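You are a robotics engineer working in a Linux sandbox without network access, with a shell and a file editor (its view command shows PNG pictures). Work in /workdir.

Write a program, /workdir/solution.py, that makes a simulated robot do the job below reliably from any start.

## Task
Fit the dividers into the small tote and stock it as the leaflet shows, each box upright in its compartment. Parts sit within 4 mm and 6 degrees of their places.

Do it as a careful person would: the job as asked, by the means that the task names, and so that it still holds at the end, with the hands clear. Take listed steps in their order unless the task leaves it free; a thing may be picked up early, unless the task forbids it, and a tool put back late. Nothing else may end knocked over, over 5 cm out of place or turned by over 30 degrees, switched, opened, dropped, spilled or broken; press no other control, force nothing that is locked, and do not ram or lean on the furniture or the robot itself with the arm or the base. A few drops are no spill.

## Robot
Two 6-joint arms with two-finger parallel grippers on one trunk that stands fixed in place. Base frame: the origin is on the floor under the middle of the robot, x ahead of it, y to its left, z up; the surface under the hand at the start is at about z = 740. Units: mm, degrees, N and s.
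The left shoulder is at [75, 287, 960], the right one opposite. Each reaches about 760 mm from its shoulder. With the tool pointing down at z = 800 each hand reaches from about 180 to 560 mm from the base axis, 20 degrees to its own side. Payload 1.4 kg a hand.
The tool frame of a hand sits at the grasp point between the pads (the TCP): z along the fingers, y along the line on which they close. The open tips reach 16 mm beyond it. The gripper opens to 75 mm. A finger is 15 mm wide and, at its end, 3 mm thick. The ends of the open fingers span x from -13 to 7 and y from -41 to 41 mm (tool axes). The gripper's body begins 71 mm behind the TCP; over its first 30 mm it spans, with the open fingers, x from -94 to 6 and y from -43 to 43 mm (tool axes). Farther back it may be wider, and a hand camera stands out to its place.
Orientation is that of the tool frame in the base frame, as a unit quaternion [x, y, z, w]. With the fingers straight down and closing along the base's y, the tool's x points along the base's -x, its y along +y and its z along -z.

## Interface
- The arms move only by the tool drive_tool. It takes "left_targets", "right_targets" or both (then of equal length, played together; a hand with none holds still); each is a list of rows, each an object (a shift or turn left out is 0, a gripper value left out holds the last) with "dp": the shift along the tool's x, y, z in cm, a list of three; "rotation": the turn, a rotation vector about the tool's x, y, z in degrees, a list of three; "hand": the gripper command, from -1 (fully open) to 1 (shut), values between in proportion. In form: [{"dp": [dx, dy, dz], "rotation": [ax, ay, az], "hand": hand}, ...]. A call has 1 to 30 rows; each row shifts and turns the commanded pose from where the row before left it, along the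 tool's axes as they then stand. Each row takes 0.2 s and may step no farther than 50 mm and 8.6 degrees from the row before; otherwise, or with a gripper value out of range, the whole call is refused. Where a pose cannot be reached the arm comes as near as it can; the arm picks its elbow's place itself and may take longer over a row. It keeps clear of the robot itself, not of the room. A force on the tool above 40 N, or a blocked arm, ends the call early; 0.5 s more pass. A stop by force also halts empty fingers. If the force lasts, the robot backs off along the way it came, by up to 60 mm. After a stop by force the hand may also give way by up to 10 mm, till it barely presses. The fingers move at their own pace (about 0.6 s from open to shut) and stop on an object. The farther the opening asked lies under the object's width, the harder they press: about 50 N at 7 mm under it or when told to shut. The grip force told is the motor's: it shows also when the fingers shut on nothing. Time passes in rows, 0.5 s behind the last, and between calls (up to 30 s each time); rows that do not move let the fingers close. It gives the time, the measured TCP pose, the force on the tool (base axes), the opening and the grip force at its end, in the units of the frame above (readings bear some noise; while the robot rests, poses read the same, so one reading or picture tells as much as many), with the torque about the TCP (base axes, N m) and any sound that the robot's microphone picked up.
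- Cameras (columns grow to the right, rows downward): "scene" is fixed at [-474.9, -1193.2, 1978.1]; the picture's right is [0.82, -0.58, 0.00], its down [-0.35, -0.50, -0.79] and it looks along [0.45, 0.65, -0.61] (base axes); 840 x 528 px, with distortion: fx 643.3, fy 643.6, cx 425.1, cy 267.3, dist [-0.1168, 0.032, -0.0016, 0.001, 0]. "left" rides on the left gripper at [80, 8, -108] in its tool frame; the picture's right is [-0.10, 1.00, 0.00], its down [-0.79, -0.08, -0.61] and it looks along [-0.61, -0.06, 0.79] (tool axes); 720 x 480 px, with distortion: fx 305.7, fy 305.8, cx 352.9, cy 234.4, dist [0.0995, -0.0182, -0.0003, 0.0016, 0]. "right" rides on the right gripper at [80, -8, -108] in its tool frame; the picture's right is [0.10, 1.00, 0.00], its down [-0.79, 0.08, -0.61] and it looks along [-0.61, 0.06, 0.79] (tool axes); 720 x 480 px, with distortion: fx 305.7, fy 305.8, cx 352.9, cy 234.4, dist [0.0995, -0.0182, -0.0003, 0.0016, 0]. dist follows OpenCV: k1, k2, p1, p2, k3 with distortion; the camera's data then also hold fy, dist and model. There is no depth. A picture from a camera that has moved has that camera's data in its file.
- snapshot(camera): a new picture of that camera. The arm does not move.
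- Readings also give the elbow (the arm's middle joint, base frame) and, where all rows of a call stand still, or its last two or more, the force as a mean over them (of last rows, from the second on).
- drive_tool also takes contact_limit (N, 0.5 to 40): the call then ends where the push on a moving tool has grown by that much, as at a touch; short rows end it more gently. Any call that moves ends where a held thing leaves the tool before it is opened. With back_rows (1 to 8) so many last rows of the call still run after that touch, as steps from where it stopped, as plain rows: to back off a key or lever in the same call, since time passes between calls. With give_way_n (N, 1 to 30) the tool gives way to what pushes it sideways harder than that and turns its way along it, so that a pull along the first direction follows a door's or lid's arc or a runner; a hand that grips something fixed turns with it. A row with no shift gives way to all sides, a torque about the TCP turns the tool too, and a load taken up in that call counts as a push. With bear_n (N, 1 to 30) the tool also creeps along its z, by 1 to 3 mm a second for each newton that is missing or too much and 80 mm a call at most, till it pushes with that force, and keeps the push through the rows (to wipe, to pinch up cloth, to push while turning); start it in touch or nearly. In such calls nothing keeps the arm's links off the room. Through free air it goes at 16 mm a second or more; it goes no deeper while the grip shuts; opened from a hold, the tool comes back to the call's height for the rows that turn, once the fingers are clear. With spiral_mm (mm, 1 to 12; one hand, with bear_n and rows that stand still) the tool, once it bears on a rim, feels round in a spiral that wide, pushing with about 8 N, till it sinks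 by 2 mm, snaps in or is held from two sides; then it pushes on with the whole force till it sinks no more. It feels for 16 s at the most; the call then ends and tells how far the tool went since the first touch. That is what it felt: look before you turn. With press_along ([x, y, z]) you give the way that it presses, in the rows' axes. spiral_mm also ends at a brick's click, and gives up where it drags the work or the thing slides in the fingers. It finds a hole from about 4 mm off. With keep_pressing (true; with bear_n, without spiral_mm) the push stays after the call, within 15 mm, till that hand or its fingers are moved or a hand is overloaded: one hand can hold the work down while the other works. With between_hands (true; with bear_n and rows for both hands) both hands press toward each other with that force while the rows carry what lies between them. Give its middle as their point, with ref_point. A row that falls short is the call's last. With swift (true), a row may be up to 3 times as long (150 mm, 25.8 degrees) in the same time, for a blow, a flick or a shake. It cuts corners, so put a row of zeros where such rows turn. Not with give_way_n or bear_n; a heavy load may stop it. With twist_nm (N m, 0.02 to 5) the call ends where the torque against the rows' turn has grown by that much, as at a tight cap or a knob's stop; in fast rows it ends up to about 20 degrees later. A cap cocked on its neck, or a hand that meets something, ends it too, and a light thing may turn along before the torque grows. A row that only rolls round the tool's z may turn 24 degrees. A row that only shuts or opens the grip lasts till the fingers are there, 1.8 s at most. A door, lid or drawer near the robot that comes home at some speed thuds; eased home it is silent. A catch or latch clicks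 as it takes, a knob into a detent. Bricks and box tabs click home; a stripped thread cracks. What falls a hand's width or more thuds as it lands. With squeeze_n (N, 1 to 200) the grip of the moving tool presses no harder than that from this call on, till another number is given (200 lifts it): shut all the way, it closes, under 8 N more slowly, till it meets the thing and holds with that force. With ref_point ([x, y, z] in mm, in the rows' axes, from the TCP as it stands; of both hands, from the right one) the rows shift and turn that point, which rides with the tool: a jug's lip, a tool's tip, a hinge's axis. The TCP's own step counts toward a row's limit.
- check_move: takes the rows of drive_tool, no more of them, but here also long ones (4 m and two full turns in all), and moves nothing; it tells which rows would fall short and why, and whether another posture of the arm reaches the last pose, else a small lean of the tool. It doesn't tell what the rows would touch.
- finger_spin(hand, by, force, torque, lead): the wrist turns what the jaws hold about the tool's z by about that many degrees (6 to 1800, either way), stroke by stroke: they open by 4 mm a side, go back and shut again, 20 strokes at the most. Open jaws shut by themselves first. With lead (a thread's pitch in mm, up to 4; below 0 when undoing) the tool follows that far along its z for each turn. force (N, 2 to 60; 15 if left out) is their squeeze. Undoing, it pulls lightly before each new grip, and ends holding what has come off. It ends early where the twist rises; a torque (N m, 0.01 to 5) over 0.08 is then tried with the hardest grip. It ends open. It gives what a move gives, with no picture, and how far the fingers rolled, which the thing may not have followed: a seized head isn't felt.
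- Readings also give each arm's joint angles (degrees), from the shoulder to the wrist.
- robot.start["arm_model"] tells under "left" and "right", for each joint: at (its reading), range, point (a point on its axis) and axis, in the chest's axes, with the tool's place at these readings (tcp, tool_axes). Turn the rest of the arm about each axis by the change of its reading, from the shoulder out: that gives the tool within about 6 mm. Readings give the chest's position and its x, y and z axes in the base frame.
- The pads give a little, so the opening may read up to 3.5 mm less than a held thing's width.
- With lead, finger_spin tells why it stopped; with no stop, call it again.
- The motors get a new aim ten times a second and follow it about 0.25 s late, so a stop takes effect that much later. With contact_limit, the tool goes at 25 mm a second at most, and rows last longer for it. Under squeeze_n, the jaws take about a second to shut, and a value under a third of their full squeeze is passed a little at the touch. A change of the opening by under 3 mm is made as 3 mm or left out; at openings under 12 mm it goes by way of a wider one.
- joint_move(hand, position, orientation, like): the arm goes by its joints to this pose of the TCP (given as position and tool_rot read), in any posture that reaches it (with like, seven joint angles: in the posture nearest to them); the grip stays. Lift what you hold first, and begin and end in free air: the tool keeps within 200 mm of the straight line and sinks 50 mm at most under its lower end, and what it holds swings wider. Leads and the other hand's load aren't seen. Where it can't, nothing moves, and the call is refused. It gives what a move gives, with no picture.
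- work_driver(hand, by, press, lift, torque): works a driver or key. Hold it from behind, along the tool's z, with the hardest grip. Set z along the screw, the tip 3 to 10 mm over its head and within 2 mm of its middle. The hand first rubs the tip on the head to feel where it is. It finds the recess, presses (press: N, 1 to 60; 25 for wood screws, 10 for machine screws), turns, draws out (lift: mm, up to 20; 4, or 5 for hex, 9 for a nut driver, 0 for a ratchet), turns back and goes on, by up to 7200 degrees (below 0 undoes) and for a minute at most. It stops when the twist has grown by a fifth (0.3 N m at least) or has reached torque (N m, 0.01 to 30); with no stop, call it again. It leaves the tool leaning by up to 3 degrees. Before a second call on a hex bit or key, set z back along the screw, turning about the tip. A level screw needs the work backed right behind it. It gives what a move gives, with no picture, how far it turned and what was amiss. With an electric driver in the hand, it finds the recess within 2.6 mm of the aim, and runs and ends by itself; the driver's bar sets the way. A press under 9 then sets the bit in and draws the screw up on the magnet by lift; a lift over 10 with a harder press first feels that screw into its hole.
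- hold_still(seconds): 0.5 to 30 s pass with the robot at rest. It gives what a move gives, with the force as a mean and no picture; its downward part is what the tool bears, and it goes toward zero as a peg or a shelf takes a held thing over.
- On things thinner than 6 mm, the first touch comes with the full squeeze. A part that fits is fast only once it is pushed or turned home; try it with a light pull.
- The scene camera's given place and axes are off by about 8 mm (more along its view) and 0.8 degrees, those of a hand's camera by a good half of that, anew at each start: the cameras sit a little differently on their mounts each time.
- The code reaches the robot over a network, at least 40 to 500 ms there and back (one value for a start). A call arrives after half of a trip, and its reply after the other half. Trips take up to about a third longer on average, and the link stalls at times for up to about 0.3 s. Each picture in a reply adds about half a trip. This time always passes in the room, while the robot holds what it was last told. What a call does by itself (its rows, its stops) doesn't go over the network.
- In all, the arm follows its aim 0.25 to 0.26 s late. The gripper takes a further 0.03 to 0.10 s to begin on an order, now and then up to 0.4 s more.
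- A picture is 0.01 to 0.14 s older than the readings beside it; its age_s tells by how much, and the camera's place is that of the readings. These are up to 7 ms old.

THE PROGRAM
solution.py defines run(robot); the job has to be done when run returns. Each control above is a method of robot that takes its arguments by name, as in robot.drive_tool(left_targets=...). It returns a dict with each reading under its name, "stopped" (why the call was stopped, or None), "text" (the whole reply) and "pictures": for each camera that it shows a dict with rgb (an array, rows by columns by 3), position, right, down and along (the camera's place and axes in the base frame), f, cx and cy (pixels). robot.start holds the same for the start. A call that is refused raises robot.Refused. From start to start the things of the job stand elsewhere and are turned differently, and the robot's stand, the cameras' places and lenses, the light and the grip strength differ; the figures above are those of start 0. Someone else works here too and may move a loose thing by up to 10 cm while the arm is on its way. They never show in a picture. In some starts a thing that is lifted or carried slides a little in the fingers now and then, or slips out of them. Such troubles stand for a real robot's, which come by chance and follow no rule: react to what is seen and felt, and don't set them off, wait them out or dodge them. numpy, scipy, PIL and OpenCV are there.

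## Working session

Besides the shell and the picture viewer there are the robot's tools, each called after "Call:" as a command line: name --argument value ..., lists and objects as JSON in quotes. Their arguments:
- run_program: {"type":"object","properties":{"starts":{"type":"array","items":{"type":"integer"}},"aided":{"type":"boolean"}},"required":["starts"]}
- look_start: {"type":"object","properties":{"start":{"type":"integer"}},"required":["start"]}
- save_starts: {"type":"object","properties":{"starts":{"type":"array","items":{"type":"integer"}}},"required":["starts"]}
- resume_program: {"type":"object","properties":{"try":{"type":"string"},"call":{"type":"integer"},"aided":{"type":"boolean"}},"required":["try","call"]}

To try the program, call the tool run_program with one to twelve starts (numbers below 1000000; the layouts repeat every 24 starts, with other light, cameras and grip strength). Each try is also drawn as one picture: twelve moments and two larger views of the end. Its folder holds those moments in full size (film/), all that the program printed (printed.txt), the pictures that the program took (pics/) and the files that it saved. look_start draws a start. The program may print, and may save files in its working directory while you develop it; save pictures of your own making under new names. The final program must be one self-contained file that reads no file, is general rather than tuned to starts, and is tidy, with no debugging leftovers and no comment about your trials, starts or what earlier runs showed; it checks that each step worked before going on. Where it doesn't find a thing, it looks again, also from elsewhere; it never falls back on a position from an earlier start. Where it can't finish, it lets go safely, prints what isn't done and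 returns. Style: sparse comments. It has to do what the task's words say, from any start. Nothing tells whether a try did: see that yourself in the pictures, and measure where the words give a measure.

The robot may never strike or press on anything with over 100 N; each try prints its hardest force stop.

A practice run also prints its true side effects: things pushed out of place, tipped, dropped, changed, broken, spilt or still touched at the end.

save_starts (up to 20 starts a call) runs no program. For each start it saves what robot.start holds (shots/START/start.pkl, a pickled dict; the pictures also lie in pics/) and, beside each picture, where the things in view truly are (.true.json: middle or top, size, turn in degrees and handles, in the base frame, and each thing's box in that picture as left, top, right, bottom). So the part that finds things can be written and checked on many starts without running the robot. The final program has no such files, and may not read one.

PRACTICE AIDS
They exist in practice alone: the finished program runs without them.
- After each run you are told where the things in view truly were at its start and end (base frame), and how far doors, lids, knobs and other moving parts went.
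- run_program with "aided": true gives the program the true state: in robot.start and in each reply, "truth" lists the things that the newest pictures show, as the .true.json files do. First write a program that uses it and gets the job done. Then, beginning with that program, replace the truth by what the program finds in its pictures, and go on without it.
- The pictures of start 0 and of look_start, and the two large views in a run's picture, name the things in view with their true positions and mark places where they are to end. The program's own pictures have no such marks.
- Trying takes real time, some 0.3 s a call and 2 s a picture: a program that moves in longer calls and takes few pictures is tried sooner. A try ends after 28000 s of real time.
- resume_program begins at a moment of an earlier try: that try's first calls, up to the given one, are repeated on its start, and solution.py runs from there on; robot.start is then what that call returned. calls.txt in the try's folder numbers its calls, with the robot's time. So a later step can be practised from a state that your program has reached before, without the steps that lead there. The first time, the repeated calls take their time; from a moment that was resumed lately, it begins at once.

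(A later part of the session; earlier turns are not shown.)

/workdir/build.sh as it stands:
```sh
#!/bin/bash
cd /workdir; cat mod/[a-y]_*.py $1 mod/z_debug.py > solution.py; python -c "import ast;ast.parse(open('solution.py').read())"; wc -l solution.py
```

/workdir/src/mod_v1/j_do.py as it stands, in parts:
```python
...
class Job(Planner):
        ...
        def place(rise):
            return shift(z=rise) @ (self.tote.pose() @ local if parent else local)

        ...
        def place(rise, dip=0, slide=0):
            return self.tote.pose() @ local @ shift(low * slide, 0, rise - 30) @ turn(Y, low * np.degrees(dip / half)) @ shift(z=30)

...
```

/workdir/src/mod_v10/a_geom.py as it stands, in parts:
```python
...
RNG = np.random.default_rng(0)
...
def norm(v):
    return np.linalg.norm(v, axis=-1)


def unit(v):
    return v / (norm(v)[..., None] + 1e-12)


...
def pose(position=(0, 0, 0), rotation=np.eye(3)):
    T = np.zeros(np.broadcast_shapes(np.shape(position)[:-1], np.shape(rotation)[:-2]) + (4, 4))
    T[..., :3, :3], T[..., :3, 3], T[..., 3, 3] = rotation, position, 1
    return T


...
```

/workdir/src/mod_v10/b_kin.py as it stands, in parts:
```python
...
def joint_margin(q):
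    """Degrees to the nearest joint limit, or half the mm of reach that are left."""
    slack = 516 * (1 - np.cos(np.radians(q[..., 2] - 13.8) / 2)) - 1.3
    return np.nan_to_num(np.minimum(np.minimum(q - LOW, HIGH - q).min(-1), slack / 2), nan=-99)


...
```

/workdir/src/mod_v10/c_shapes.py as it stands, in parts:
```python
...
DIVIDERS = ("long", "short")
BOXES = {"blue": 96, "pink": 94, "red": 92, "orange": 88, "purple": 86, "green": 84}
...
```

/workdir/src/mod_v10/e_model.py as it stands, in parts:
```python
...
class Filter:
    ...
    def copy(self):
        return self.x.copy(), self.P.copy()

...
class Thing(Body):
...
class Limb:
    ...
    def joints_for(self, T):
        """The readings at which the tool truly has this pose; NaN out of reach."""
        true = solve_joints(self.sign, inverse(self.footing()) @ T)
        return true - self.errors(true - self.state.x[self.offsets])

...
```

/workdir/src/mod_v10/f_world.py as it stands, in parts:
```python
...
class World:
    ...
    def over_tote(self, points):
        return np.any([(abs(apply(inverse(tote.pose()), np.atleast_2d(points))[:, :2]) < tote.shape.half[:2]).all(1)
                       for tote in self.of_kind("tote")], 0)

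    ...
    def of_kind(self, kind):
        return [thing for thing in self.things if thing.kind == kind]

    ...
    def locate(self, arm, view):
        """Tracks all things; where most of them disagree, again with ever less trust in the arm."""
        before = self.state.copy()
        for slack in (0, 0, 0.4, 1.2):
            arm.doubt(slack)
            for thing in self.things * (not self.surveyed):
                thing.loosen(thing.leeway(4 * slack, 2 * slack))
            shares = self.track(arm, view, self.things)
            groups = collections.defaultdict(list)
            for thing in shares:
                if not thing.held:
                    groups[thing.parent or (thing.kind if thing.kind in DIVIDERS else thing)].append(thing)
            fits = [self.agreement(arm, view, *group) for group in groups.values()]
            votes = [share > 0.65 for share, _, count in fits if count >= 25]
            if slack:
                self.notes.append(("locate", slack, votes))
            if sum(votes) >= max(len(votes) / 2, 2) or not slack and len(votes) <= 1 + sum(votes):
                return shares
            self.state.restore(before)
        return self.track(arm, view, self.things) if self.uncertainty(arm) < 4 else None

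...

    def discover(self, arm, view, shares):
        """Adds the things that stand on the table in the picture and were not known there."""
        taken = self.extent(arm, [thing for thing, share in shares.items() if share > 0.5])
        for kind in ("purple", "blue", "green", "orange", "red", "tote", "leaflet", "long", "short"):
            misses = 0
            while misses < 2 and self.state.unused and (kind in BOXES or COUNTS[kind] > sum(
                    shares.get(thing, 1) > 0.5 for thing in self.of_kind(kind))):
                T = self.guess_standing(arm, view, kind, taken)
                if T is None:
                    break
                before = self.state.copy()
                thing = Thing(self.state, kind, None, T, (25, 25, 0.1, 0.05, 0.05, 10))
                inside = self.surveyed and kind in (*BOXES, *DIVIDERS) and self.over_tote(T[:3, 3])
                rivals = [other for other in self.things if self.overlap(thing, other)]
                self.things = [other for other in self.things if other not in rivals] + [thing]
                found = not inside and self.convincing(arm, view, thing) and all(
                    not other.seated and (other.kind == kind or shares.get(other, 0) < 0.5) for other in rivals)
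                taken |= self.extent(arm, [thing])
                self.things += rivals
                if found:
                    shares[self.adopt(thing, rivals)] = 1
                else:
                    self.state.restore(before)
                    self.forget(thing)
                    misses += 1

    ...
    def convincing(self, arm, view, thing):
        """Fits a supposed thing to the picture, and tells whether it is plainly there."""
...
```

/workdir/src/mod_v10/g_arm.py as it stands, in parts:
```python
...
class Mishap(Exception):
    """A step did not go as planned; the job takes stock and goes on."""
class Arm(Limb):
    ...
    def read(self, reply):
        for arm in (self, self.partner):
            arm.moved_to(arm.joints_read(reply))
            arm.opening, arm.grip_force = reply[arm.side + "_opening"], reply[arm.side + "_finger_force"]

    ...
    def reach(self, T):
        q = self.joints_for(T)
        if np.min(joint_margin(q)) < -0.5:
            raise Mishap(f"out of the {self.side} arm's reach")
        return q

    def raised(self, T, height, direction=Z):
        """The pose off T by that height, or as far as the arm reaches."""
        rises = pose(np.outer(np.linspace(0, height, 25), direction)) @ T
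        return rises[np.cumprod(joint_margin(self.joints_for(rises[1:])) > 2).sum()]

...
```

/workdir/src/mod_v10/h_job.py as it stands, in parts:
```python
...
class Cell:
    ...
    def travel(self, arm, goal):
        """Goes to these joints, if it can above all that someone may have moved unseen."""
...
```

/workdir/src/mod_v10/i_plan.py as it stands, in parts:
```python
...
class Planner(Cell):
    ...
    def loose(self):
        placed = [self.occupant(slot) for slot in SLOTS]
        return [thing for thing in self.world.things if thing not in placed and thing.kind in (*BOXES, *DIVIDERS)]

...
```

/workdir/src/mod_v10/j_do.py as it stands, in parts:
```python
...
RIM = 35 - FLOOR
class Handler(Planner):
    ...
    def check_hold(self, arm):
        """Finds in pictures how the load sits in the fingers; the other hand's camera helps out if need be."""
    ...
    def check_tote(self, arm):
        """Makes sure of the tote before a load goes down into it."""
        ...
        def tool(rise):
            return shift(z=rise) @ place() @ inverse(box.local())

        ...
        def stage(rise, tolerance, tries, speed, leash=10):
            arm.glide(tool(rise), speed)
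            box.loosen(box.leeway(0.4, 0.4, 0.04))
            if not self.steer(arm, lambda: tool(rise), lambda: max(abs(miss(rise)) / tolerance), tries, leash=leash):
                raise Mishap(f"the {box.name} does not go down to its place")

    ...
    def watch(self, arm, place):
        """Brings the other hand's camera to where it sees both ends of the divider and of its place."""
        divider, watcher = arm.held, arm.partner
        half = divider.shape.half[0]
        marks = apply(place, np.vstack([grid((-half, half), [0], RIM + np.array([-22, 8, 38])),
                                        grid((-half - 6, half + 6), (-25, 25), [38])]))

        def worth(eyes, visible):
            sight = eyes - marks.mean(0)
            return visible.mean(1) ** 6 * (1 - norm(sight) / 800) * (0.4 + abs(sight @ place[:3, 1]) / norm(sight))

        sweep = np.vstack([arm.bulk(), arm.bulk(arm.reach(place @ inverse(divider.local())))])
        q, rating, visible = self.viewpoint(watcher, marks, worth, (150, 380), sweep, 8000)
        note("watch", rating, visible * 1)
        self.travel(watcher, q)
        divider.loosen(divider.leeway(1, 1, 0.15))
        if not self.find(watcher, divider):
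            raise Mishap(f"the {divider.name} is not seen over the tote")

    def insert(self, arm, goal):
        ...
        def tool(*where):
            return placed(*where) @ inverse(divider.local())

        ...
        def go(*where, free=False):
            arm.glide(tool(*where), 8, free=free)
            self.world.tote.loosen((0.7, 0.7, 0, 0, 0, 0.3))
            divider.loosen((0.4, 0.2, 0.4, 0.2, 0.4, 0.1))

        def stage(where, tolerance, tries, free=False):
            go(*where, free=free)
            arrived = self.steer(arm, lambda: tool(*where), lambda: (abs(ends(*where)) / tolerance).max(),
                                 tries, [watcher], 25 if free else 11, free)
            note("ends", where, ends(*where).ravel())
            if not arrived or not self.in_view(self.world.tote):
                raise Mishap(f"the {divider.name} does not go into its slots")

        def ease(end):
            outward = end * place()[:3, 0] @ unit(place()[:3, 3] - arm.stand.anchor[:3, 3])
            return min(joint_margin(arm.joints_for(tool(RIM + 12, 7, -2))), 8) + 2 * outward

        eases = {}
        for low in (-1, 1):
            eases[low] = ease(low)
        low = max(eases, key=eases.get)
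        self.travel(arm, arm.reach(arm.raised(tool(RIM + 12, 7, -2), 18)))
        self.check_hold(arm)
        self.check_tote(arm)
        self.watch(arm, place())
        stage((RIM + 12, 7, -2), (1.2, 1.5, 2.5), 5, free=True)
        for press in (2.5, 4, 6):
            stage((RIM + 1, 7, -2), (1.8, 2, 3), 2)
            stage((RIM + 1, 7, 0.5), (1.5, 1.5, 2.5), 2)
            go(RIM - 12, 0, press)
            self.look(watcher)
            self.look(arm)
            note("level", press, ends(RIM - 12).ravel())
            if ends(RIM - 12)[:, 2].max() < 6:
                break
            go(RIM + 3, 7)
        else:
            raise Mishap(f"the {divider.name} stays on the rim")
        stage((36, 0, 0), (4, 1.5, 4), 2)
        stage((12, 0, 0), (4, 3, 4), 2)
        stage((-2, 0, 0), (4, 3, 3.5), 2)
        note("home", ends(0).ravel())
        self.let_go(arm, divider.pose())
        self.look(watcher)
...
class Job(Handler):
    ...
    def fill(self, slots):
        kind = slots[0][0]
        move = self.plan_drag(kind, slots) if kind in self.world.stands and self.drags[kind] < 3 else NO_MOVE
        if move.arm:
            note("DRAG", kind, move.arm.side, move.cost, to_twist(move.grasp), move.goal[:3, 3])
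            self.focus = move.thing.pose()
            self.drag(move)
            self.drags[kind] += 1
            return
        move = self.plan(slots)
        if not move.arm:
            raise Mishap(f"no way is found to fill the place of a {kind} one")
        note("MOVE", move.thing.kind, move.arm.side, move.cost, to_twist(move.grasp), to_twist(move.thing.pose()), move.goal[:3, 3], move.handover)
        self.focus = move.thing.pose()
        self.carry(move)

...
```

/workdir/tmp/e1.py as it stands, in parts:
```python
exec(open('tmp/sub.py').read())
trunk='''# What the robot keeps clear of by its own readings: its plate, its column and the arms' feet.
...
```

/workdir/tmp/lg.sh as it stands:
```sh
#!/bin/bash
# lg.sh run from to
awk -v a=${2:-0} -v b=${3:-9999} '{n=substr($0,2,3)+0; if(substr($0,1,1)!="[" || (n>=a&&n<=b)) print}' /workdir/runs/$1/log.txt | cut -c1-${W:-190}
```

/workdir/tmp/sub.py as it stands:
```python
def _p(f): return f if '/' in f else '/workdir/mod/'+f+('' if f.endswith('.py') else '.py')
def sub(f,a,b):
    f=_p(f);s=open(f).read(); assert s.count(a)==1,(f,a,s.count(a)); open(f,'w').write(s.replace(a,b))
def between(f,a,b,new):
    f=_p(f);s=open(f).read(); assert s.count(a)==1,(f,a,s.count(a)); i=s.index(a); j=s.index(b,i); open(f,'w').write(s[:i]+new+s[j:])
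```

```bash
cd /workdir && cat > tmp/ins.py <<'EOF'
import re,glob,sys,numpy as np
np.set_printoptions(precision=1,suppress=True,linewidth=200)
n=0;bad=0
for f in sorted(sum([glob.glob(f'/workdir/runs/{p}_*/log.txt') for p in sys.argv[1:]],[])):
    seq=[];kind=''
    for l in open(f):
        m=re.match(r'\[ *(\d+)\] (MOVE (\w+) (\w+) ([\d.]+)|HANDOVER|ends \((.*?)\) \[(.*?)\]|level ([\d.]+) \[(.*?)\]|RETRY.*|MISHAP.*|SEATED.*)',l)
        if not m: continue
        if m[3]: kind=m[3]+m[4][0]+m[5];seq=[]
        elif m[2]=='HANDOVER': kind+='H'
        elif m[6]: v=np.array(m[7].split(),float);seq.append((m[6].replace(' ',''),v))
        elif m[8]: v=np.array(m[9].split(),float);seq.append(('L',v))
        elif kind[:3] in('lon','sho') and seq:
            n+=1
            if not m[2].startswith('SEATED') or sum(k=='L' for k,_ in seq)>1:
                bad+=1
                print(f[18:26],m[1],kind,m[2][:6],*[f"{k}:{v[0]:.0f},{v[1]:.0f},{v[2]:.0f}"+(f"/{v[5]:.0f}" if k=='L' else '') for k,v in seq if not k.startswith('78') or len(seq)==1])
            seq=[]
print(n,bad)
EOF
python tmp/ins.py 021 022 023 024 | cut -c1-250
```

```text
start130 92 shortl2.26 RETRY  67,7,-2:1,-2,4 67,7,0.5:2,-3,7
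start133 180 shortl2.88 RETRY  67,7,-2:0,0,1 67,7,0.5:2,-1,4 L:9,-3,7/4 67,7,-2:1,0,2 67,7,0.5:3,-1,2 L:10,-4,8/4 67,7,-2:1,-0,-1 67,7,0.5:3,-0,1 L:14,-1,7/3
start155 53 longl8.71 SEATED 67,7,-2:1,2,2 67,7,0.5:0,2,2 L:2,8,9/8 67,7,-2:2,2,1 67,7,0.5:2,2,2 L:2,1,-3/-0 36,0,0:1,1,-1 12,0,0:1,1,3 -2,0,0:2,1,2
start148 81 shortl3.58 RETRY  67,7,-2:-0,-0,1 67,7,0.5:4,-2,6
start149 86 shortl2.06 RETRY  67,7,-2:-2,0,-8
start170 84 shortl12.67 RETRY  67,7,-2:2,0,1 67,7,0.5:-1,1,-2 L:1,3,-2/-0 36,0,0:0,3,-1
start176 120 shortl4.29 RETRY  67,7,-2:1,-1,0 67,7,0.5:4,-2,6
start180 28 longl21.14 RETRY  78,7,-2:-5,-2,-20
start180 133 shortl11.53 RETRY  67,7,-2:0,-0,2 67,7,0.5:1,0,-1 L:1,-0,-3/-2 36,0,0:1,-1,3 12,0,0:2,-2,18
start181 140 shortl5.0 RETRY  67,7,-2:-2,-1,-1 67,7,0.5:-0,-3,5 L:5,-4,12/8 67,7,-2:-3,-1,-2 67,7,0.5:2,-6,5
start181 151 shortl5.0 RETRY  67,7,-2:1,-0,-1 67,7,0.5:4,-4,5
160 11
```

```bash
cd /workdir && cat tmp/rel2.py | head -40; python - <<'EOF'
import re,glob,numpy as np
np.set_printoptions(precision=2,suppress=True)
R=[]
for f in sorted(glob.glob('/workdir/runs/02[34]_*/log.txt')):
    d=None
    for l in open(f):
        m=re.match(r'\[ *\d+\] (down|SET|hold) ([\d.]+ )?\[(.*?)\]',l)
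        if not m: continue
        v=np.array(m[3].split(),float)
        if m[1]=='hold': p=180-np.linalg.norm(v[3:]) if abs(v[4])>abs(v[3]) else np.nan
        elif m[1]=='down': d=v
        elif d is not None: R.append([p,*d[:3],*v[:2]]);d=None
R=np.array(R)
for a,b in((0,15),(15,33),(33,46),(46,80)):
    k=(R[:,0]>=a)&(R[:,0]<b);print(a,b,k.sum(),'down',R[k,1:4].mean(0),R[k,1:4].std(0),'set-down',(R[k,4:6]-R[k,1:3]).mean(0),(R[k,4:6]-R[k,1:3]).std(0))
EOF
```

```text
"""held estimate at release against truth (est - true), tool-forward/left/up"""
import sys,pickle,re,numpy as np
exec(open('/workdir/tmp/lib.py').read().split('def overlay')[0])
np.set_printoptions(precision=1,suppress=True,linewidth=220,sign=' ',floatmode='fixed')
def P(r,s): return pose(r[s+'_position'],Rotation.from_quat(r[s+'_tool_rot']).as_matrix())
rows=[]
for run in sys.argv[1:]:
    d=pickle.load(open(f'/workdir/runs/{run}/log.pkl','rb'));log=open(f'/workdir/runs/{run}/log.txt').read()
    down={int(m[0]):np.array(m[1].split(),float) for m in re.findall(r'\[ *(\d+)\] down \[(.*?)\]',log)}
    C=d['calls'];idx=[None,None,None]+[i for i,c in enumerate(C) if c[0]=='snapshot']
    for n in down:
        i=idx[n];s=C[i][1]['camera'];r=C[i-1][2] if C[i-1][0]!='snapshot' else C[i-2][2]
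        T0=P(r,s);y=unit(T0[:3,1]*[1,1,0]);f=np.cross(y,Z);f*=-np.sign(f@T0[:3,0]);B=np.c_[f,np.cross(Z,f),Z]
        tr=C[i][2]['truth'];a=min([u for u in tr if 'box' in u['name']],key=lambda u:norm(np.array(u['centre'])-T0[:3,3]+[0,0,35]))
        to=[u for u in tr if 'tote' in u['name']]
        if not to: continue
        T=pose(to[0]['centre'])@turn(Z,wrap(to[0]['yaw']-90,180));k=NAMES[a['name']]
        m=min([a['centre']-(T@L)[:3,3] for kk,L in SLOTS if kk==k],key=norm)
        if norm(m)>12: continue
        e=(down[n][:3]-m)@B
        rows.append((list(BOXES).index(k),np.degrees(np.arccos(-T0[2,2])),r[s+'_opening'],*e,a['tilt'],int(run[-3:]),n,s=='right'))
A=np.array(rows)
for c in range(6):
    x=A[A[:,0]==c];print(list(BOXES)[c],len(x),'open %.1f'%x[:,2].mean(),x[:,3:6].mean(0),x[:,3:6].std(0))
for a,b in((0,12),(12,25),(25,35),(35,45),(45,90)):
    x=A[(A[:,1]>=a)&(A[:,1]<b)];print('pitch',a,len(x),x[:,3:6].mean(0),x[:,3:6].std(0))
for a,b in((0,50),(50,50.6),(50.6,51),(51,51.4),(51.4,90)):
    x=A[(A[:,2]>=a)&(A[:,2]<b)]
    if len(x): print('open',a,len(x),x[:,3:6].mean(0),x[:,3:6].std(0))
for r in np.unique(A[:,7]):
    x=A[A[:,7]==r];print('run',r,len(x),x[:,3:6].mean(0),x[:,3:6].std(0),'right',x[x[:,9]>0,3:6].mean(0),'left',x[x[:,9]==0,3:6].mean(0))
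print(A[norm(A[:,3:5])>2.3])
0 15 34 down [-0.15 -0.13  3.45] [0.51 0.56 0.79] set-down [-0.09  0.12] [0.72 0.38]
15 33 69 down [-0.33 -0.1   3.05] [0.42 0.53 0.81] set-down [-0.28 -0.07] [0.67 0.43]
33 46 61 down [-0.07 -0.09  3.22] [0.67 0.71 0.96] set-down [-0.46 -0.01] [0.68 0.31]
46 80 38 down [-0.56 -0.21  3.01] [0.68 0.83 1.07] set-down [-0.32  0.18] [0.81 0.47]
```

```bash
cd /workdir && cat > tmp/e2.py <<'EOF'
exec(open('tmp/sub.py').read())
sub('f_world','''                inside = self.surveyed and kind in (*BOXES, *DIVIDERS) and self.over_tote(T[:3, 3])
''','')
sub('f_world','''                found = not inside and self.convincing(arm, view, thing) and all(''','''                found = plausible and self.convincing(arm, view, thing) and all(''')
sub('f_world','''                    break
                before = self.state.copy()
                thing = Thing(self.state, kind, None, T,''','''                    break
                before, plausible = self.state.copy(), self.may_stand(kind, T)
                thing = Thing(self.state, kind, None, T,''')
sub('f_world','''    def discover(self, arm, view, shares):''','''    def may_stand(self, kind, T):
        """Whether a thing can have come to stand there since the first pictures."""
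        if kind in ("tote", "leaflet"):
            return not self.calibrated or all(norm((T - known.pose())[:3, 3]) < 130 for known in self.of_kind(kind))
        return not (self.surveyed and self.over_tote(T[:3, 3]))

    def discover(self, arm, view, shares):''')
sub('j_do','''        if not move.arm:
            raise Mishap(f"no way is found to fill''','''        if not move.arm:
            self.focus = RNG.choice([self.world.tote, *(thing for thing in self.loose() if thing.kind in dict(slots))]).pose()
            raise Mishap(f"no way is found to fill''')
between('j_do','''        def ease(end):''','''            go(RIM - 12, 0, press)''','''        def ease(end):
            outward = end * place()[:3, 0] @ unit(place()[:3, 3] - arm.stand.anchor[:3, 3])
            return min(joint_margin(arm.joints_for(tool(*above))), 8) + 2 * outward

        eases = {}
        for low in (-1, 1):
            eases[low] = ease(low)
        low = max(eases, key=eases.get)
        self.travel(arm, arm.reach(arm.raised(tool(*above), 18)))
        self.check_hold(arm)
        self.check_tote(arm)
        self.watch(arm, place())
        stage(above, (1.2, 1.5, 2.5), 5, free=True)
        for press in (2.5, 4, 6):
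            stage((RIM + 1, tip, -2), (1.8, 2, 3), 2)
            stage((RIM + 1, tip, 0.5), (1.5, 1.5, 2.5), 2)
''')
sub('j_do','''            go(RIM + 3, 7)''','''            go(RIM + 3, tip)''')
sub('j_do','''        half = divider.shape.half[0]

        def placed(''','''        half, tip = divider.shape.half[0], 7 if divider.kind == "long" else 11
        above = (RIM + 5 + tip, tip, -2)

        def placed(''')
EOF
python tmp/e2.py && ./build.sh && rm -rf src/mod_v10 && cp -r mod src/mod_v10; W=170 tmp/lg.sh 024_start180 24 31 | grep -v "False$\|lettering"; W=170 tmp/lg.sh 024_start177 11 16 | grep -v "False$\|lettering"
```

```text
2391 solution.py
[ 24]   see l 1.7 pur0.83 pur0.87 tot1.00 lea0.83 ora1.00 gre0.73 red0.96 lon0.78 lon*0.88 blu0.97
[ 24] steer 1.85 [-0.11 -1.54  3.6   0.54  0.27 -0.21]
[ 25]   see r 2.0 pur0.57 ora0.81 pin0.96 tot0.99 red0.56 sho0.85 sho0.80 lea1.00 ora0.86 gre0.71 lon0.79 lon*0.89 blu0.76 sho0.86 blu0.87
[ 26]   see l 3.0 pur0.85 pur0.87 tot0.99 lea0.81 ora0.96 gre0.65 red0.84 lon0.79 lon*0.90 blu0.85
[ 26] steer 1.79 [-1.82 -0.36  1.26 -0.01  0.07 -0.05]
[ 27]   see r 2.6 pur0.53 ora0.82 pin0.92 tot0.99 red0.56 sho0.85 sho0.79 lea1.00 ora0.86 gre0.75 lon0.75 lon*0.93 blu0.76 sho0.88 blu0.88
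[ 27]         review long 0.26 0.25 165 0.93 0.93 [-2.5 -0.  -2.1  0.1  3.2  0.1] True True
[ 28]   see l 1.5 pur0.85 pur0.91 tot1.00 lea0.82 ora0.98 gre0.75 red0.86 lon0.77 lon*0.92 blu0.93
[ 28] steer 7.97 [ 1.6  -1.11  2.46  0.37  3.94 -0.2 ]
[ 28] ends (78, 7, -2) [ -4.88  -1.9  -19.92  -3.23  -1.43   0.09]
[ 28] RETRY the long divider does not go into its slots
[ 29]   see l 6.4 pur0.81 pur0.95 tot0.87 lea0.71 ora0.94 gre0.76 red0.80 lon0.78 lon*0.98 blu0.94
[ 29]         locate 0.4 [np.False_, np.True_, np.False_, np.False_, np.False_, np.True_, np.False_]
[ 29]         locate 1.2 [np.True_, np.True_, np.True_, np.True_, np.True_, np.True_, np.False_]
[ 29]         review long 0.63 0.6 136 0.78 0.76 [-0.6  1.1  0.   0.   0.   0.4] True True
[ 30]   see l 4.7 pur0.95 pur0.81 tot0.87 lea0.99 ora0.94 gre0.71 red0.83 lon0.83 lon*0.94 blu0.85
[ 30]         locate 0.4 [np.True_, np.True_, np.True_, np.True_, np.True_, np.True_, np.True_, np.False_, np.True_]
[ 30]         review long 0.5 0.45 98 0.83 0.8 [-3.3  3.7  0.   0.   0.   0.4] True True
[ 30] watch 0.1 [1 0 0 1 1 1 1 1 1 1]
[ 31]   see r 2.3 ora0.78 tot0.86 sho0.75 sho0.50 lea1.00 gre1.00 lon0.93 lon*0.94 sho0.92
[ 31]         review long 0.16 0.14 173 0.93 0.8 [ 3.2 -4.6  0.   0.   0.  -1. ] True True
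[ 11]   see r 4.1 tot1.00 lea1.00 sho0.86 blu0.64 sho0.94 sho0.92 lon0.98 lon1.00
[ 11]         new long [301. -49. 776.] 0.93 0.68 181.0 True
[ 12]   see r 1.2 tot1.00 sho0.78 lon0.92 lon0.85
[ 13]   see r 1.5 tot1.00 sho0.79 lon0.87 lon0.67
[ 14]   see r 1.2 tot1.00 lon0.83 lon0.69
[ 14] steer 1.0 [-0.01  1.03  2.5  -0.05  0.27  0.02]
[ 14] grip 2.3
[ 15]   see r 1.6 tot1.00 sho0.86 sho0.82 lon0.93 lon*0.98
[ 15] RETRY no free way for the right arm
[ 16]   see r 1.5 tot1.00 sho0.85 sho0.92 lon0.91 lon*0.95
```

Call:
run_program --starts '[181,171,172,174,178,182,183,185]' --aided true

```text
start 181: the program ran to its end; ended at 2445 s after 814 calls; force stops 0; side effects: none; picture: runs/025_start181/film.png
truly, at the start (base frame, mm): small tote middle [550.0, -47.0, 775.0], turned -90.0 degrees; long divider middle [336.0, -67.0, 776.0], turned -101.0 degrees; long divider middle [379.0, -76.0, 776.0], turned -101.0 degrees; short divider middle [566.0, 290.0, 776.0], turned -116.0 degrees; short divider middle [606.0, 270.0, 776.0], turned -116.0 degrees; short divider middle [645.0, 251.0, 776.0], turned -116.0 degrees; candle bulb box middle [650.0, -350.0, 788.0], turned 160.0 degrees; candle bulb box middle [404.0, 177.0, 788.0], turned -92.0 degrees; gauze box middle [648.0, -258.0, 787.0], turned 55.0 degrees; loose tea box middle [459.0, -258.0, 786.0], turned 98.0 degrees; hand cream box middle [520.0, -412.0, 784.0], turned -76.0 degrees; ear plug box middle [528.0, -574.0, 783.0], turned 90.0 degrees; loose tea box middle [427.0, 268.0, 786.0], turned 72.0 degrees; hand cream box middle [395.0, -354.0, 784.0], turned 49.0 degrees; ear plug box middle [360.0, -582.0, 783.0], turned 16.0 degrees; small battery box middle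 [361.0, -464.0, 782.0], turned 120.0 degrees
truly, at the end (base frame, mm): small tote middle [549.0, -43.0, 775.0], turned -90.0 degrees; long divider middle [516.0, -43.0, 774.0], turned -90.0 degrees; long divider middle [581.0, -42.0, 774.0], turned -90.0 degrees; short divider middle [548.0, 31.0, 774.0], turned -180.0 degrees; short divider middle [549.0, -43.0, 774.0], turned -179.0 degrees; short divider middle [549.0, -117.0, 774.0], turned -179.0 degrees; candle bulb box middle [614.0, -6.0, 792.0], turned -180.0 degrees; candle bulb box middle [614.0, 68.0, 792.0], turned 1.0 degrees; gauze box middle [612.0, -79.0, 791.0], turned 90.0 degrees; loose tea box middle [615.0, -153.0, 790.0], turned -180.0 degrees; hand cream box middle [480.0, 67.0, 788.0], turned 0.0 degrees; ear plug box middle [483.0, -6.0, 787.0], turned 90.0 degrees; loose tea box middle [549.0, -154.0, 790.0], turned 0.0 degrees; hand cream box middle [547.0, 69.0, 788.0], turned 90.0 degrees; ear plug box middle [549.0, -7.0, 787.0], turned 90.0 degrees; small battery box middle [482.0, -81.0, 786.0], turned 90.0 degrees
The tote is divided and stocked.
pictures 325 calls 814 sim 2445.0 real 2277

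start 171: the program ran to its end; ended at 1870 s after 671 calls; force stops 0; side effects: none; picture: runs/025_start171/film.png
truly, at the start (base frame, mm): small tote middle [467.0, -51.0, 775.0], turned -77.0 degrees; long divider middle [230.0, -91.0, 776.0], turned -79.0 degrees; long divider middle [273.0, -83.0, 776.0], turned -79.0 degrees; short divider middle [410.0, 251.0, 776.0], turned -89.0 degrees; short divider middle [454.0, 252.0, 776.0], turned -89.0 degrees; short divider middle [498.0, 253.0, 776.0], turned -89.0 degrees; candle bulb box middle [250.0, -335.0, 788.0], turned 117.0 degrees; candle bulb box middle [564.0, 211.0, 788.0], turned -107.0 degrees; gauze box middle [453.0, -553.0, 787.0], turned -13.0 degrees; loose tea box middle [301.0, -436.0, 786.0], turned -158.0 degrees; hand cream box middle [566.0, -445.0, 784.0], turned 20.0 degrees; ear plug box middle [292.0, -584.0, 783.0], turned 127.0 degrees; loose tea box middle [290.0, 237.0, 786.0], turned 61.0 degrees; hand cream box middle [489.0, -282.0, 784.0], turned -55.0 degrees; ear plug box middle [221.0, -429.0, 783.0], turned -168.0 degrees; small battery box middle [429.0, -439.0, 782.0], turned 133.0 degrees
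truly, at the end (base frame, mm): small tote middle [467.0, -51.0, 775.0], turned -77.0 degrees; long divider middle [499.0, -44.0, 774.0], turned -77.0 degrees; long divider middle [435.0, -58.0, 774.0], turned 103.0 degrees; short divider middle [483.0, -123.0, 774.0], turned -167.0 degrees; short divider middle [467.0, -52.0, 774.0], turned 13.0 degrees; short divider middle [451.0, 21.0, 774.0], turned 13.0 degrees; candle bulb box middle [523.0, 0.0, 792.0], turned -167.0 degrees; candle bulb box middle [507.0, 73.0, 792.0], turned -77.0 degrees; gauze box middle [539.0, -73.0, 791.0], turned 102.0 degrees; loose tea box middle [555.0, -146.0, 790.0], turned -77.0 degrees; hand cream box middle [378.0, 43.0, 788.0], turned 13.0 degrees; ear plug box middle [394.0, -29.0, 787.0], turned 102.0 degrees; loose tea box middle [490.0, -160.0, 790.0], turned 12.0 degrees; hand cream box middle [442.0, 57.0, 788.0], turned -78.0 degrees; ear plug box middle [459.0, -15.0, 787.0], turned -167.0 degrees; small battery box middle [412.0, -101.0, 786.0], turned 103.0 degrees
not found: purple
right arm: stopped in row 8 (right hand): the held thing left the tool; the commanded pose is now the measured one
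The tote is divided and stocked.
pictures 283 calls 671 sim 1870.1 real 1891

start 172: the program ran to its end; ended at 2031 s after 645 calls; force stops 0; side effects: none; picture: runs/025_start172/film.png
truly, at the start (base frame, mm): small tote middle [488.0, 36.0, 775.0], turned -81.0 degrees; long divider middle [245.0, 18.0, 776.0], turned -103.0 degrees; long divider middle [288.0, 8.0, 776.0], turned -103.0 degrees; short divider middle [371.0, 404.0, 776.0], turned -122.0 degrees; short divider middle [408.0, 381.0, 776.0], turned -122.0 degrees; short divider middle [445.0, 357.0, 776.0], turned -122.0 degrees; candle bulb box middle [565.0, -236.0, 788.0], turned -49.0 degrees; candle bulb box middle [283.0, 211.0, 788.0], turned -78.0 degrees; gauze box middle [402.0, -441.0, 787.0], turned -119.0 degrees; loose tea box middle [625.0, -347.0, 786.0], turned 84.0 degrees; hand cream box middle [291.0, -447.0, 784.0], turned 174.0 degrees; ear plug box middle [222.0, -296.0, 783.0], turned -162.0 degrees; loose tea box middle [611.0, 392.0, 786.0], turned 159.0 degrees; hand cream box middle [719.0, -222.0, 784.0], turned 112.0 degrees; ear plug box middle [348.0, -350.0, 783.0], turned -155.0 degrees; small battery box middle [429.0, -286.0, 782.0], turned -12.0 degrees
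truly, at the end (base frame, mm): small tote middle [490.0, 34.0, 775.0], turned -81.0 degrees; long divider middle [458.0, 29.0, 774.0], turned -81.0 degrees; long divider middle [522.0, 39.0, 774.0], turned -81.0 degrees; short divider middle [479.0, 107.0, 774.0], turned -171.0 degrees; short divider middle [490.0, 34.0, 774.0], turned -171.0 degrees; short divider middle [501.0, -40.0, 774.0], turned -171.0 degrees; candle bulb box middle [550.0, 81.0, 792.0], turned -81.0 degrees; candle bulb box middle [537.0, 154.0, 792.0], turned 8.0 degrees; gauze box middle [561.0, 8.0, 791.0], turned -81.0 degrees; loose tea box middle [573.0, -66.0, 790.0], turned 99.0 degrees; hand cream box middle [471.0, 144.0, 788.0], turned -81.0 degrees; ear plug box middle [419.0, 61.0, 787.0], turned 99.0 degrees; loose tea box middle [508.0, -77.0, 790.0], turned 9.0 degrees; hand cream box middle [408.0, 134.0, 788.0], turned 99.0 degrees; ear plug box middle [483.0, 71.0, 787.0], turned -81.0 degrees; small battery box middle [442.0, -86.0, 786.0], turned -81.0 degrees
The tote is divided and stocked.
pictures 262 calls 645 sim 2030.5 real 2220

start 174: the program ran to its end; ended at 1632 s after 610 calls; force stops 0; side effects: none; picture: runs/025_start174/film.png
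truly, at the start (base frame, mm): small tote middle [504.0, -72.0, 775.0], turned -92.0 degrees; long divider middle [267.0, -52.0, 776.0], turned -81.0 degrees; long divider middle [311.0, -45.0, 776.0], turned -81.0 degrees; short divider middle [447.0, 238.0, 776.0], turned -119.0 degrees; short divider middle [485.0, 217.0, 776.0], turned -119.0 degrees; short divider middle [524.0, 195.0, 776.0], turned -119.0 degrees; candle bulb box middle [591.0, -308.0, 788.0], turned 89.0 degrees; candle bulb box middle [307.0, 151.0, 788.0], turned 148.0 degrees; gauze box middle [402.0, -340.0, 787.0], turned 40.0 degrees; loose tea box middle [422.0, -527.0, 786.0], turned -76.0 degrees; hand cream box middle [491.0, -351.0, 784.0], turned -135.0 degrees; ear plug box middle [300.0, -243.0, 783.0], turned -100.0 degrees; loose tea box middle [297.0, 235.0, 786.0], turned 103.0 degrees; hand cream box middle [221.0, -247.0, 784.0], turned -104.0 degrees; ear plug box middle [241.0, -323.0, 783.0], turned -83.0 degrees; small battery box middle [237.0, -442.0, 782.0], turned 90.0 degrees
truly, at the end (base frame, mm): small tote middle [504.0, -72.0, 775.0], turned -92.0 degrees; long divider middle [471.0, -70.0, 774.0], turned -92.0 degrees; long divider middle [537.0, -73.0, 774.0], turned 88.0 degrees; short divider middle [504.0, -72.0, 774.0], turned 178.0 degrees; short divider middle [501.0, -146.0, 774.0], turned 178.0 degrees; short divider middle [507.0, 2.0, 774.0], turned 177.0 degrees; candle bulb box middle [571.0, -38.0, 792.0], turned 87.0 degrees; candle bulb box middle [575.0, 35.0, 792.0], turned 177.0 degrees; gauze box middle [570.0, -111.0, 791.0], turned 88.0 degrees; loose tea box middle [564.0, -186.0, 790.0], turned -93.0 degrees; hand cream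 box middle [443.0, 43.0, 788.0], turned 178.0 degrees; ear plug box middle [506.0, -35.0, 787.0], turned 178.0 degrees; loose tea box middle [499.0, -183.0, 790.0], turned -2.0 degrees; hand cream box middle [510.0, 38.0, 788.0], turned -3.0 degrees; ear plug box middle [440.0, -32.0, 787.0], turned -2.0 degrees; small battery box middle [433.0, -180.0, 786.0], turned 87.0 degrees
the blue box is not where it was
the purple box is not where it was
The tote is divided and stocked.
pictures 254 calls 610 sim 1632.4 real 1893

start 178: the program ran to its end; ended at 1807 s after 637 calls; force stops 0; side effects: none; picture: runs/025_start178/film.png
truly, at the start (base frame, mm): small tote middle [462.0, 46.0, 775.0], turned -95.0 degrees; long divider middle [266.0, 15.0, 776.0], turned -90.0 degrees; long divider middle [310.0, 15.0, 776.0], turned -90.0 degrees; short divider middle [442.0, 325.0, 776.0], turned -92.0 degrees; short divider middle [486.0, 323.0, 776.0], turned -92.0 degrees; short divider middle [530.0, 321.0, 776.0], turned -92.0 degrees; candle bulb box middle [361.0, -264.0, 788.0], turned 62.0 degrees; candle bulb box middle [271.0, 242.0, 788.0], turned 158.0 degrees; gauze box middle [590.0, -262.0, 787.0], turned 31.0 degrees; loose tea box middle [406.0, -501.0, 786.0], turned -153.0 degrees; hand cream box middle [530.0, -403.0, 784.0], turned 53.0 degrees; ear plug box middle [252.0, -326.0, 783.0], turned -126.0 degrees; loose tea box middle [331.0, 331.0, 786.0], turned -58.0 degrees; hand cream box middle [499.0, -178.0, 784.0], turned -26.0 degrees; ear plug box middle [272.0, -206.0, 783.0], turned 101.0 degrees; small battery box middle [342.0, -372.0, 782.0], turned -126.0 degrees
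truly, at the end (base frame, mm): small tote middle [462.0, 45.0, 775.0], turned -96.0 degrees; long divider middle [495.0, 43.0, 774.0], turned 84.0 degrees; long divider middle [429.0, 49.0, 774.0], turned -96.0 degrees; short divider middle [469.0, 120.0, 774.0], turned 174.0 degrees; short divider middle [455.0, -28.0, 774.0], turned 174.0 degrees; short divider middle [462.0, 46.0, 774.0], turned 174.0 degrees; candle bulb box middle [530.0, 76.0, 792.0], turned 84.0 degrees; candle bulb box middle [538.0, 150.0, 792.0], turned 174.0 degrees; gauze box middle [524.0, 2.0, 791.0], turned -5.0 degrees; loose tea box middle [516.0, -71.0, 790.0], turned 174.0 degrees; hand cream box middle [472.0, 156.0, 788.0], turned 84.0 degrees; ear plug box middle [401.0, 88.0, 787.0], turned 174.0 degrees; loose tea box middle [450.0, -65.0, 790.0], turned -95.0 degrees; hand cream box middle [408.0, 163.0, 788.0], turned -95.0 degrees; ear plug box middle [466.0, 81.0, 787.0], turned 174.0 degrees; small battery box middle [386.0, -59.0, 786.0], turned -96.0 degrees
the blue box is not where it was
The tote is divided and stocked.
pictures 266 calls 637 sim 1807.1 real 1929

start 182: the program ran to its end; ended at 1914 s after 694 calls; force stops 0; side effects: none; picture: runs/025_start182/film.png
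truly, at the start (base frame, mm): small tote middle [495.0, -90.0, 775.0], turned -85.0 degrees; long divider middle [302.0, -79.0, 776.0], turned -91.0 degrees; long divider middle [346.0, -80.0, 776.0], turned -91.0 degrees; short divider middle [467.0, 249.0, 776.0], turned -112.0 degrees; short divider middle [508.0, 233.0, 776.0], turned -112.0 degrees; short divider middle [549.0, 216.0, 776.0], turned -112.0 degrees; candle bulb box middle [523.0, -569.0, 788.0], turned 5.0 degrees; candle bulb box middle [308.0, 161.0, 788.0], turned 73.0 degrees; gauze box middle [712.0, -460.0, 787.0], turned -23.0 degrees; loose tea box middle [515.0, -358.0, 786.0], turned 89.0 degrees; hand cream box middle [674.0, -585.0, 784.0], turned -169.0 degrees; ear plug box middle [284.0, -397.0, 783.0], turned -68.0 degrees; loose tea box middle [360.0, 284.0, 786.0], turned 18.0 degrees; hand cream box middle [544.0, -452.0, 784.0], turned 94.0 degrees; ear plug box middle [354.0, -645.0, 783.0], turned -31.0 degrees; small battery box middle [500.0, -658.0, 782.0], turned 139.0 degrees
truly, at the end (base frame, mm): small tote middle [497.0, -89.0, 775.0], turned -85.0 degrees; long divider middle [529.0, -87.0, 774.0], turned 95.0 degrees; long divider middle [464.0, -93.0, 774.0], turned 95.0 degrees; short divider middle [503.0, -164.0, 774.0], turned -175.0 degrees; short divider middle [497.0, -90.0, 774.0], turned -175.0 degrees; short divider middle [490.0, -16.0, 774.0], turned -175.0 degrees; candle bulb box middle [558.0, -48.0, 792.0], turned 95.0 degrees; candle bulb box middle [554.0, 27.0, 792.0], turned -175.0 degrees; gauze box middle [564.0, -123.0, 791.0], turned 5.0 degrees; loose tea box middle [572.0, -194.0, 790.0], turned -176.0 degrees; hand cream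 box middle [422.0, 16.0, 788.0], turned -176.0 degrees; ear plug box middle [493.0, -52.0, 787.0], turned 5.0 degrees; loose tea box middle [506.0, -200.0, 790.0], turned -85.0 degrees; hand cream box middle [487.0, 22.0, 788.0], turned -85.0 degrees; ear plug box middle [428.0, -59.0, 787.0], turned 5.0 degrees; small battery box middle [439.0, -205.0, 786.0], turned -175.0 degrees
The tote is divided and stocked.
pictures 285 calls 694 sim 1914.1 real 1884

start 183: the program ran to its end; ended at 1672 s after 607 calls; force stops 0; side effects: none; picture: runs/025_start183/film.png
truly, at the start (base frame, mm): small tote middle [438.0, -13.0, 775.0], turned -90.0 degrees; long divider middle [220.0, -61.0, 776.0], turned -85.0 degrees; long divider middle [263.0, -57.0, 776.0], turned -85.0 degrees; short divider middle [386.0, 318.0, 776.0], turned -103.0 degrees; short divider middle [429.0, 308.0, 776.0], turned -103.0 degrees; short divider middle [472.0, 298.0, 776.0], turned -103.0 degrees; candle bulb box middle [669.0, -474.0, 788.0], turned -154.0 degrees; candle bulb box middle [294.0, 206.0, 788.0], turned 117.0 degrees; gauze box middle [244.0, -257.0, 787.0], turned 152.0 degrees; loose tea box middle [340.0, -348.0, 786.0], turned -90.0 degrees; hand cream box middle [533.0, -228.0, 784.0], turned -154.0 degrees; ear plug box middle [445.0, -298.0, 783.0], turned 31.0 degrees; loose tea box middle [691.0, 250.0, 786.0], turned 29.0 degrees; hand cream box middle [625.0, -368.0, 784.0], turned -89.0 degrees; ear plug box middle [369.0, -451.0, 783.0], turned 77.0 degrees; small battery box middle [293.0, -538.0, 782.0], turned -144.0 degrees
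truly, at the end (base frame, mm): small tote middle [438.0, -13.0, 775.0], turned -90.0 degrees; long divider middle [405.0, -13.0, 774.0], turned -90.0 degrees; long divider middle [471.0, -13.0, 774.0], turned -90.0 degrees; short divider middle [438.0, -87.0, 774.0], turned -180.0 degrees; short divider middle [438.0, 61.0, 774.0], turned -180.0 degrees; short divider middle [438.0, -13.0, 774.0], turned -180.0 degrees; candle bulb box middle [503.0, 27.0, 792.0], turned -90.0 degrees; candle bulb box middle [505.0, 99.0, 792.0], turned -88.0 degrees; gauze box middle [504.0, -49.0, 791.0], turned 90.0 degrees; loose tea box middle [503.0, -125.0, 790.0], turned 180.0 degrees; hand cream box middle [437.0, 97.0, 788.0], turned -90.0 degrees; ear plug box middle [438.0, 24.0, 787.0], turned 0.0 degrees; loose tea box middle [439.0, -125.0, 790.0], turned 0.0 degrees; hand cream box middle [370.0, 98.0, 788.0], turned -90.0 degrees; ear plug box middle [372.0, 25.0, 787.0], turned 0.0 degrees; small battery box middle [372.0, -124.0, 786.0], turned -180.0 degrees
The tote is divided and stocked.
pictures 249 calls 607 sim 1672.3 real 1865

start 185: the program ran to its end; ended at 1757 s after 625 calls; force stops 0; side effects: none; picture: runs/025_start185/film.png
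truly, at the start (base frame, mm): small tote middle [492.0, 22.0, 775.0], turned 87.0 degrees; long divider middle [252.0, 45.0, 776.0], turned -86.0 degrees; long divider middle [296.0, 49.0, 776.0], turned -86.0 degrees; short divider middle [344.0, 295.0, 776.0], turned -83.0 degrees; short divider middle [388.0, 300.0, 776.0], turned -83.0 degrees; short divider middle [431.0, 305.0, 776.0], turned -83.0 degrees; candle bulb box middle [469.0, -192.0, 788.0], turned 41.0 degrees; candle bulb box middle [643.0, 375.0, 788.0], turned -122.0 degrees; gauze box middle [474.0, -433.0, 787.0], turned -180.0 degrees; loose tea box middle [335.0, -373.0, 786.0], turned 68.0 degrees; hand cream box middle [417.0, -327.0, 784.0], turned -109.0 degrees; ear plug box middle [223.0, -314.0, 783.0], turned 42.0 degrees; loose tea box middle [349.0, 464.0, 786.0], turned 123.0 degrees; hand cream box middle [604.0, -398.0, 784.0], turned 134.0 degrees; ear plug box middle [334.0, -486.0, 783.0], turned -120.0 degrees; small battery box middle [310.0, -291.0, 782.0], turned 113.0 degrees
truly, at the end (base frame, mm): small tote middle [492.0, 22.0, 775.0], turned 87.0 degrees; long divider middle [524.0, 21.0, 774.0], turned 87.0 degrees; long divider middle [458.0, 24.0, 774.0], turned -93.0 degrees; short divider middle [494.0, 96.0, 774.0], turned -3.0 degrees; short divider middle [491.0, 22.0, 774.0], turned 177.0 degrees; short divider middle [488.0, -52.0, 774.0], turned -3.0 degrees; candle bulb box middle [557.0, 56.0, 792.0], turned 87.0 degrees; candle bulb box middle [564.0, 130.0, 792.0], turned -93.0 degrees; gauze box middle [556.0, -18.0, 791.0], turned -93.0 degrees; loose tea box middle [550.0, -92.0, 790.0], turned 88.0 degrees; hand cream box middle [431.0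, 137.0, 788.0], turned 177.0 degrees; ear plug box middle [428.0, 62.0, 787.0], turned 87.0 degrees; loose tea box middle [485.0, -89.0, 790.0], turned 88.0 degrees; hand cream box middle [497.0, 132.0, 788.0], turned 177.0 degrees; ear plug box middle [493.0, 59.0, 787.0], turned -93.0 degrees; small battery box middle [420.0, -85.0, 786.0], turned 177.0 degrees
The tote is divided and stocked.
pictures 261 calls 625 sim 1757.0 real 2011
```

```bash
cd /workdir && python tmp/fin.py $(cd runs; ls -d 025_*); python tmp/ins.py 025; W=170 tmp/lg.sh 025_start171 1 45 | grep -v "False$\|lettering\|review\|steer" | cut -c1-150 | head -70
```

```text
171 RET1 MIS2 COR0 for0 REF0 SOU0 | gr ?(1.2,0.6)
172 RET0 MIS0 COR0 for0 REF0 SOU0 | gr ?(-0.9,0.1)
174 RET0 MIS2 COR0 for1 REF0 SOU0 | bl 2,-2(1.2,-1.5) pi 2,0(1.8,1.0) or 2,-1(1.9,-1.5) gr ?(0.4,-0.8)
178 RET0 MIS1 COR1 for1 REF0 SOU0 | gr ?(-1.2,0.6)
181 RET2 MIS0 COR0 for0 REF0 SOU0 | pi -3,1(-1.8,0.7) or -3,-1(-2.1,-0.2) gr ?(-1.3,0.7)
182 RET0 MIS0 COR0 for0 REF0 SOU0 | pi -2,-3(-0.5,-1.8) gr ?(-0.6,0.7)
183 RET0 MIS0 COR0 for0 REF0 SOU0 | bl 1,1(2.1,0.6) bl -1,3(-0.8,2.3) gr ?(-1.3,-0.0)
185 RET3 MIS0 COR0 for1 REF0 SOU0 | bl -3,0(-1.5,0.1) gr ?(-1.4,-0.6)
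start181 36 longr12.54 RETRY  67,7,-2:-2,-0,-1 67,7,0.5:-0,1,4 L:5,-4,11/2 67,7,-2:3,1,8
41 1
[  1]   see r 15.2 blu1.00 gre1.00 gre1.00 ora1.00 red1.00 pin1.00
[  1]         new blue [512. 211. 788.] 0.72 0.53 90.0 True
[  1]         new green [ 448. -428.  782.] 0.86 0.65 73.0 True
[  1]         new green [ 366. -303.  782.] 0.88 0.8 67.0 True
[  1]         new orange [ 491. -269.  784.] 0.77 0.56 67.0 True
[  1]         new red [ 320. -438.  786.] 0.99 0.98 85.0 True
[  1]         new red [ 483. -543.  786.] 0.94 0.91 69.0 True
[  1]         SHADE pink [ 483. -543.  786.] -3.48
[  2]   see l 5.6 gre0.29 gre0.75 ora0.82 ora1.00 red1.00 tot1.00 lon1.00 lon1.00
[  2]         new orange [ 575. -425.  784.] 0.91 0.85 80.0 True
[  2]         new red [278. 236. 786.] 0.97 0.94 75.0 True
[  2]         new tote [467. -44. 775.] 0.99 0.99 152.0 True
[  2]         new long [274. -84. 776.] 0.93 0.93 194.0 True
[  2]         new long [231. -94. 776.] 0.97 0.88 180.0 True
[  3]   see r 8.1 blu0.91 gre0.90 gre0.87 ora0.85 red0.77 pin0.87 ora0.78 red1.00 tot1.00 lon1.00 blu1.00 lea1.00
[  3]         new blue [ 254. -333.  788.] 0.91 0.86 96.0 True
[  3]         new leaflet [630. -48. 868.] 1.0 1.0 93.0 True
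[  4]   see r 2.2 gre0.98 ora1.00 red1.00 pin0.96 ora1.00 blu1.00 lea1.00
[  5]   see r 3.0 blu0.83 tot1.00 lon0.80 lon0.96 sho1.00 sho1.00 sho1.00
[  5]         new short [443. 260. 776.] 0.9 0.89 150.0 True
[  5]         new short [399. 257. 776.] 0.85 0.64 147.0 True
[  5]         new short [487. 262. 776.] 0.84 0.61 151.0 True
[  6]   see r 3.1 blu0.89 gre0.80 ora1.00 red1.00 tot1.00 lon0.84 lon0.94 blu0.83 lea1.00 sho0.92 sho0.87 sho0.88
[  7]   see l 1.7 blu1.00 lea0.54 sho0.83 sho1.00
[  8]   see l 1.8 blu1.00 tot1.00 lea0.96 sho0.68 sho0.87 sho0.74
[  9]   see l 0.8 red1.00
[ 10]   see l 4.2 blu0.86 ora0.97 red0.36 tot0.99 lon1.00 lea1.00 sho0.84 sho0.91 sho0.83
[ 10] CALIBRATED [1543, 1521, 1447, 1543]
[ 11]   see r 3.5 gre0.85 gre0.92 ora0.98 red0.64 pin0.93 ora0.93 tot1.00 lon0.86 lon0.87 blu0.95 lea1.00
[ 12]   see r 3.4 gre1.00 red0.91 pin0.87 ora0.81 lea1.00
[ 13]   see r 2.9 gre0.97 red0.97 pin0.81 ora0.90 blu1.00 pur1.00
[ 14]   see r 2.3 gre0.97 ora0.79 tot0.99 lon0.91 lon0.93 lea1.00
[ 15]   see l 4.5 blu1.00 red1.00 tot1.00 lon0.50 lon0.64 lea1.00 sho0.75 sho1.00 sho0.72
[ 16]   see l 2.2 blu0.93 red0.67 tot1.00 lea0.99 sho0.94 sho0.92 sho0.82
[ 17]   see l 1.6 lea0.97 sho0.76 sho0.68 sho0.67
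[ 18]   see l 4.8 blu0.81 red0.88 tot1.00 lon0.45 lea1.00 sho0.89 sho0.83 sho0.88
[ 19]   see r 5.7 gre0.89 red1.00 pin0.88 ora0.77 pur1.00
[ 20]   see r 3.3 blu0.83 gre0.95 gre0.82 ora0.80 red0.79 red0.78 tot1.00 lon0.98 blu0.92 sho0.86 sho0.86 sho0.81 pur0.98 lon0.86
[ 21]   see r 1.8 gre1.00 gre0.88 red0.83 pin0.97 ora0.74
[ 22]   see r 3.6 gre1.00 gre1.00 red1.00 pin0.95 ora1.00
[ 23]   see l 2.2 blu0.62 red0.81 lon0.76 sho0.79 sho0.82 sho0.85 lon0.69
[ 24]   see l 3.5 gre0.79 tot1.00 lon0.91 blu0.77 lea1.00 lon0.80 ora1.00
[ 24]         new orange [ 491. -275.  784.] 0.98 0.96 86.0 True
[ 25]   see l 3.0 red0.42 sho0.90 sho0.83 sho0.82
[ 26]   see l 1.5 blu0.63 red1.00 sho0.93 sho0.97
[ 27]   see r 2.4 gre0.93 red1.00 pin0.88 blu1.00 pur1.00
[ 28]   see r 2.9 gre0.97 red0.97 pin0.98 ora0.88 lon0.94 blu0.95 pur0.98 ora0.94
[ 29]   see r 2.4 gre0.93 gre0.98 red0.85 pin0.75 ora0.83 tot1.00 blu1.00 lea1.00 pur0.84 ora0.94
[ 30]   see r 3.1 blu1.00 gre0.98 tot1.00 lon1.00 blu0.52 lea1.00 sho0.82 sho0.91 sho1.00 lon0.89 ora0.88
[ 31]   see l 1.5 blu0.94 red0.67 tot1.00 lon1.00 lea0.97 lon0.76
[ 32]   see l 1.0 red0.82 sho0.89 sho0.95 sho0.93
[ 32] MISHAP not found: purple
[ 33]   see r 3.9 gre1.00 gre0.98 red1.00 ora0.93 tot0.94 lon0.94 lea1.00 lon0.89 ora0.88
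[ 34]   see r 7.5 blu0.87 red0.83 tot1.00 lon0.97 lea1.00 sho0.89 sho0.97 sho0.88 lon1.00
[ 35]   see r 7.4 gre0.98 pin0.92 ora1.00 pur1.00
[ 36]   see r 4.4 blu0.86 gre0.96 gre0.98 red0.81 pin0.90 ora1.00 tot1.00 blu0.91 sho0.89 sho0.70 sho0.96 pur0.97 lon1.00 ora0.97 lea1.00
[ 37]   see r 4.4 
[ 38]   see l 1.7 blu0.58 sho0.97 sho0.75 lea0.86
[ 39]   see r 2.4 
[ 40]   see l 4.9 gre0.77 gre0.81 red0.70 red0.79 tot1.00 lon0.90 blu0.88 sho0.73 sho0.89 sho0.83 pur0.99 lon0.81 ora0.91
[ 41]   see r 4.4 
[ 42]   see r 6.3 gre0.99 gre0.89 red0.97 pin0.90 ora0.98 tot1.00 lon0.73 blu1.00 pur0.91 lon0.84 ora0.93
[ 43]   see r 1.5 red0.98 pur0.97 pur1.00
[ 43]         new purple [ 298. -581.  783.] 0.99 0.97 58.0 True
[ 43]         top purple 4 5
[ 44]   see r 1.2 tot1.00 lon0.89 lon0.92
[ 45]   see r 0.6 tot1.00 lon0.83 lon0.87
```

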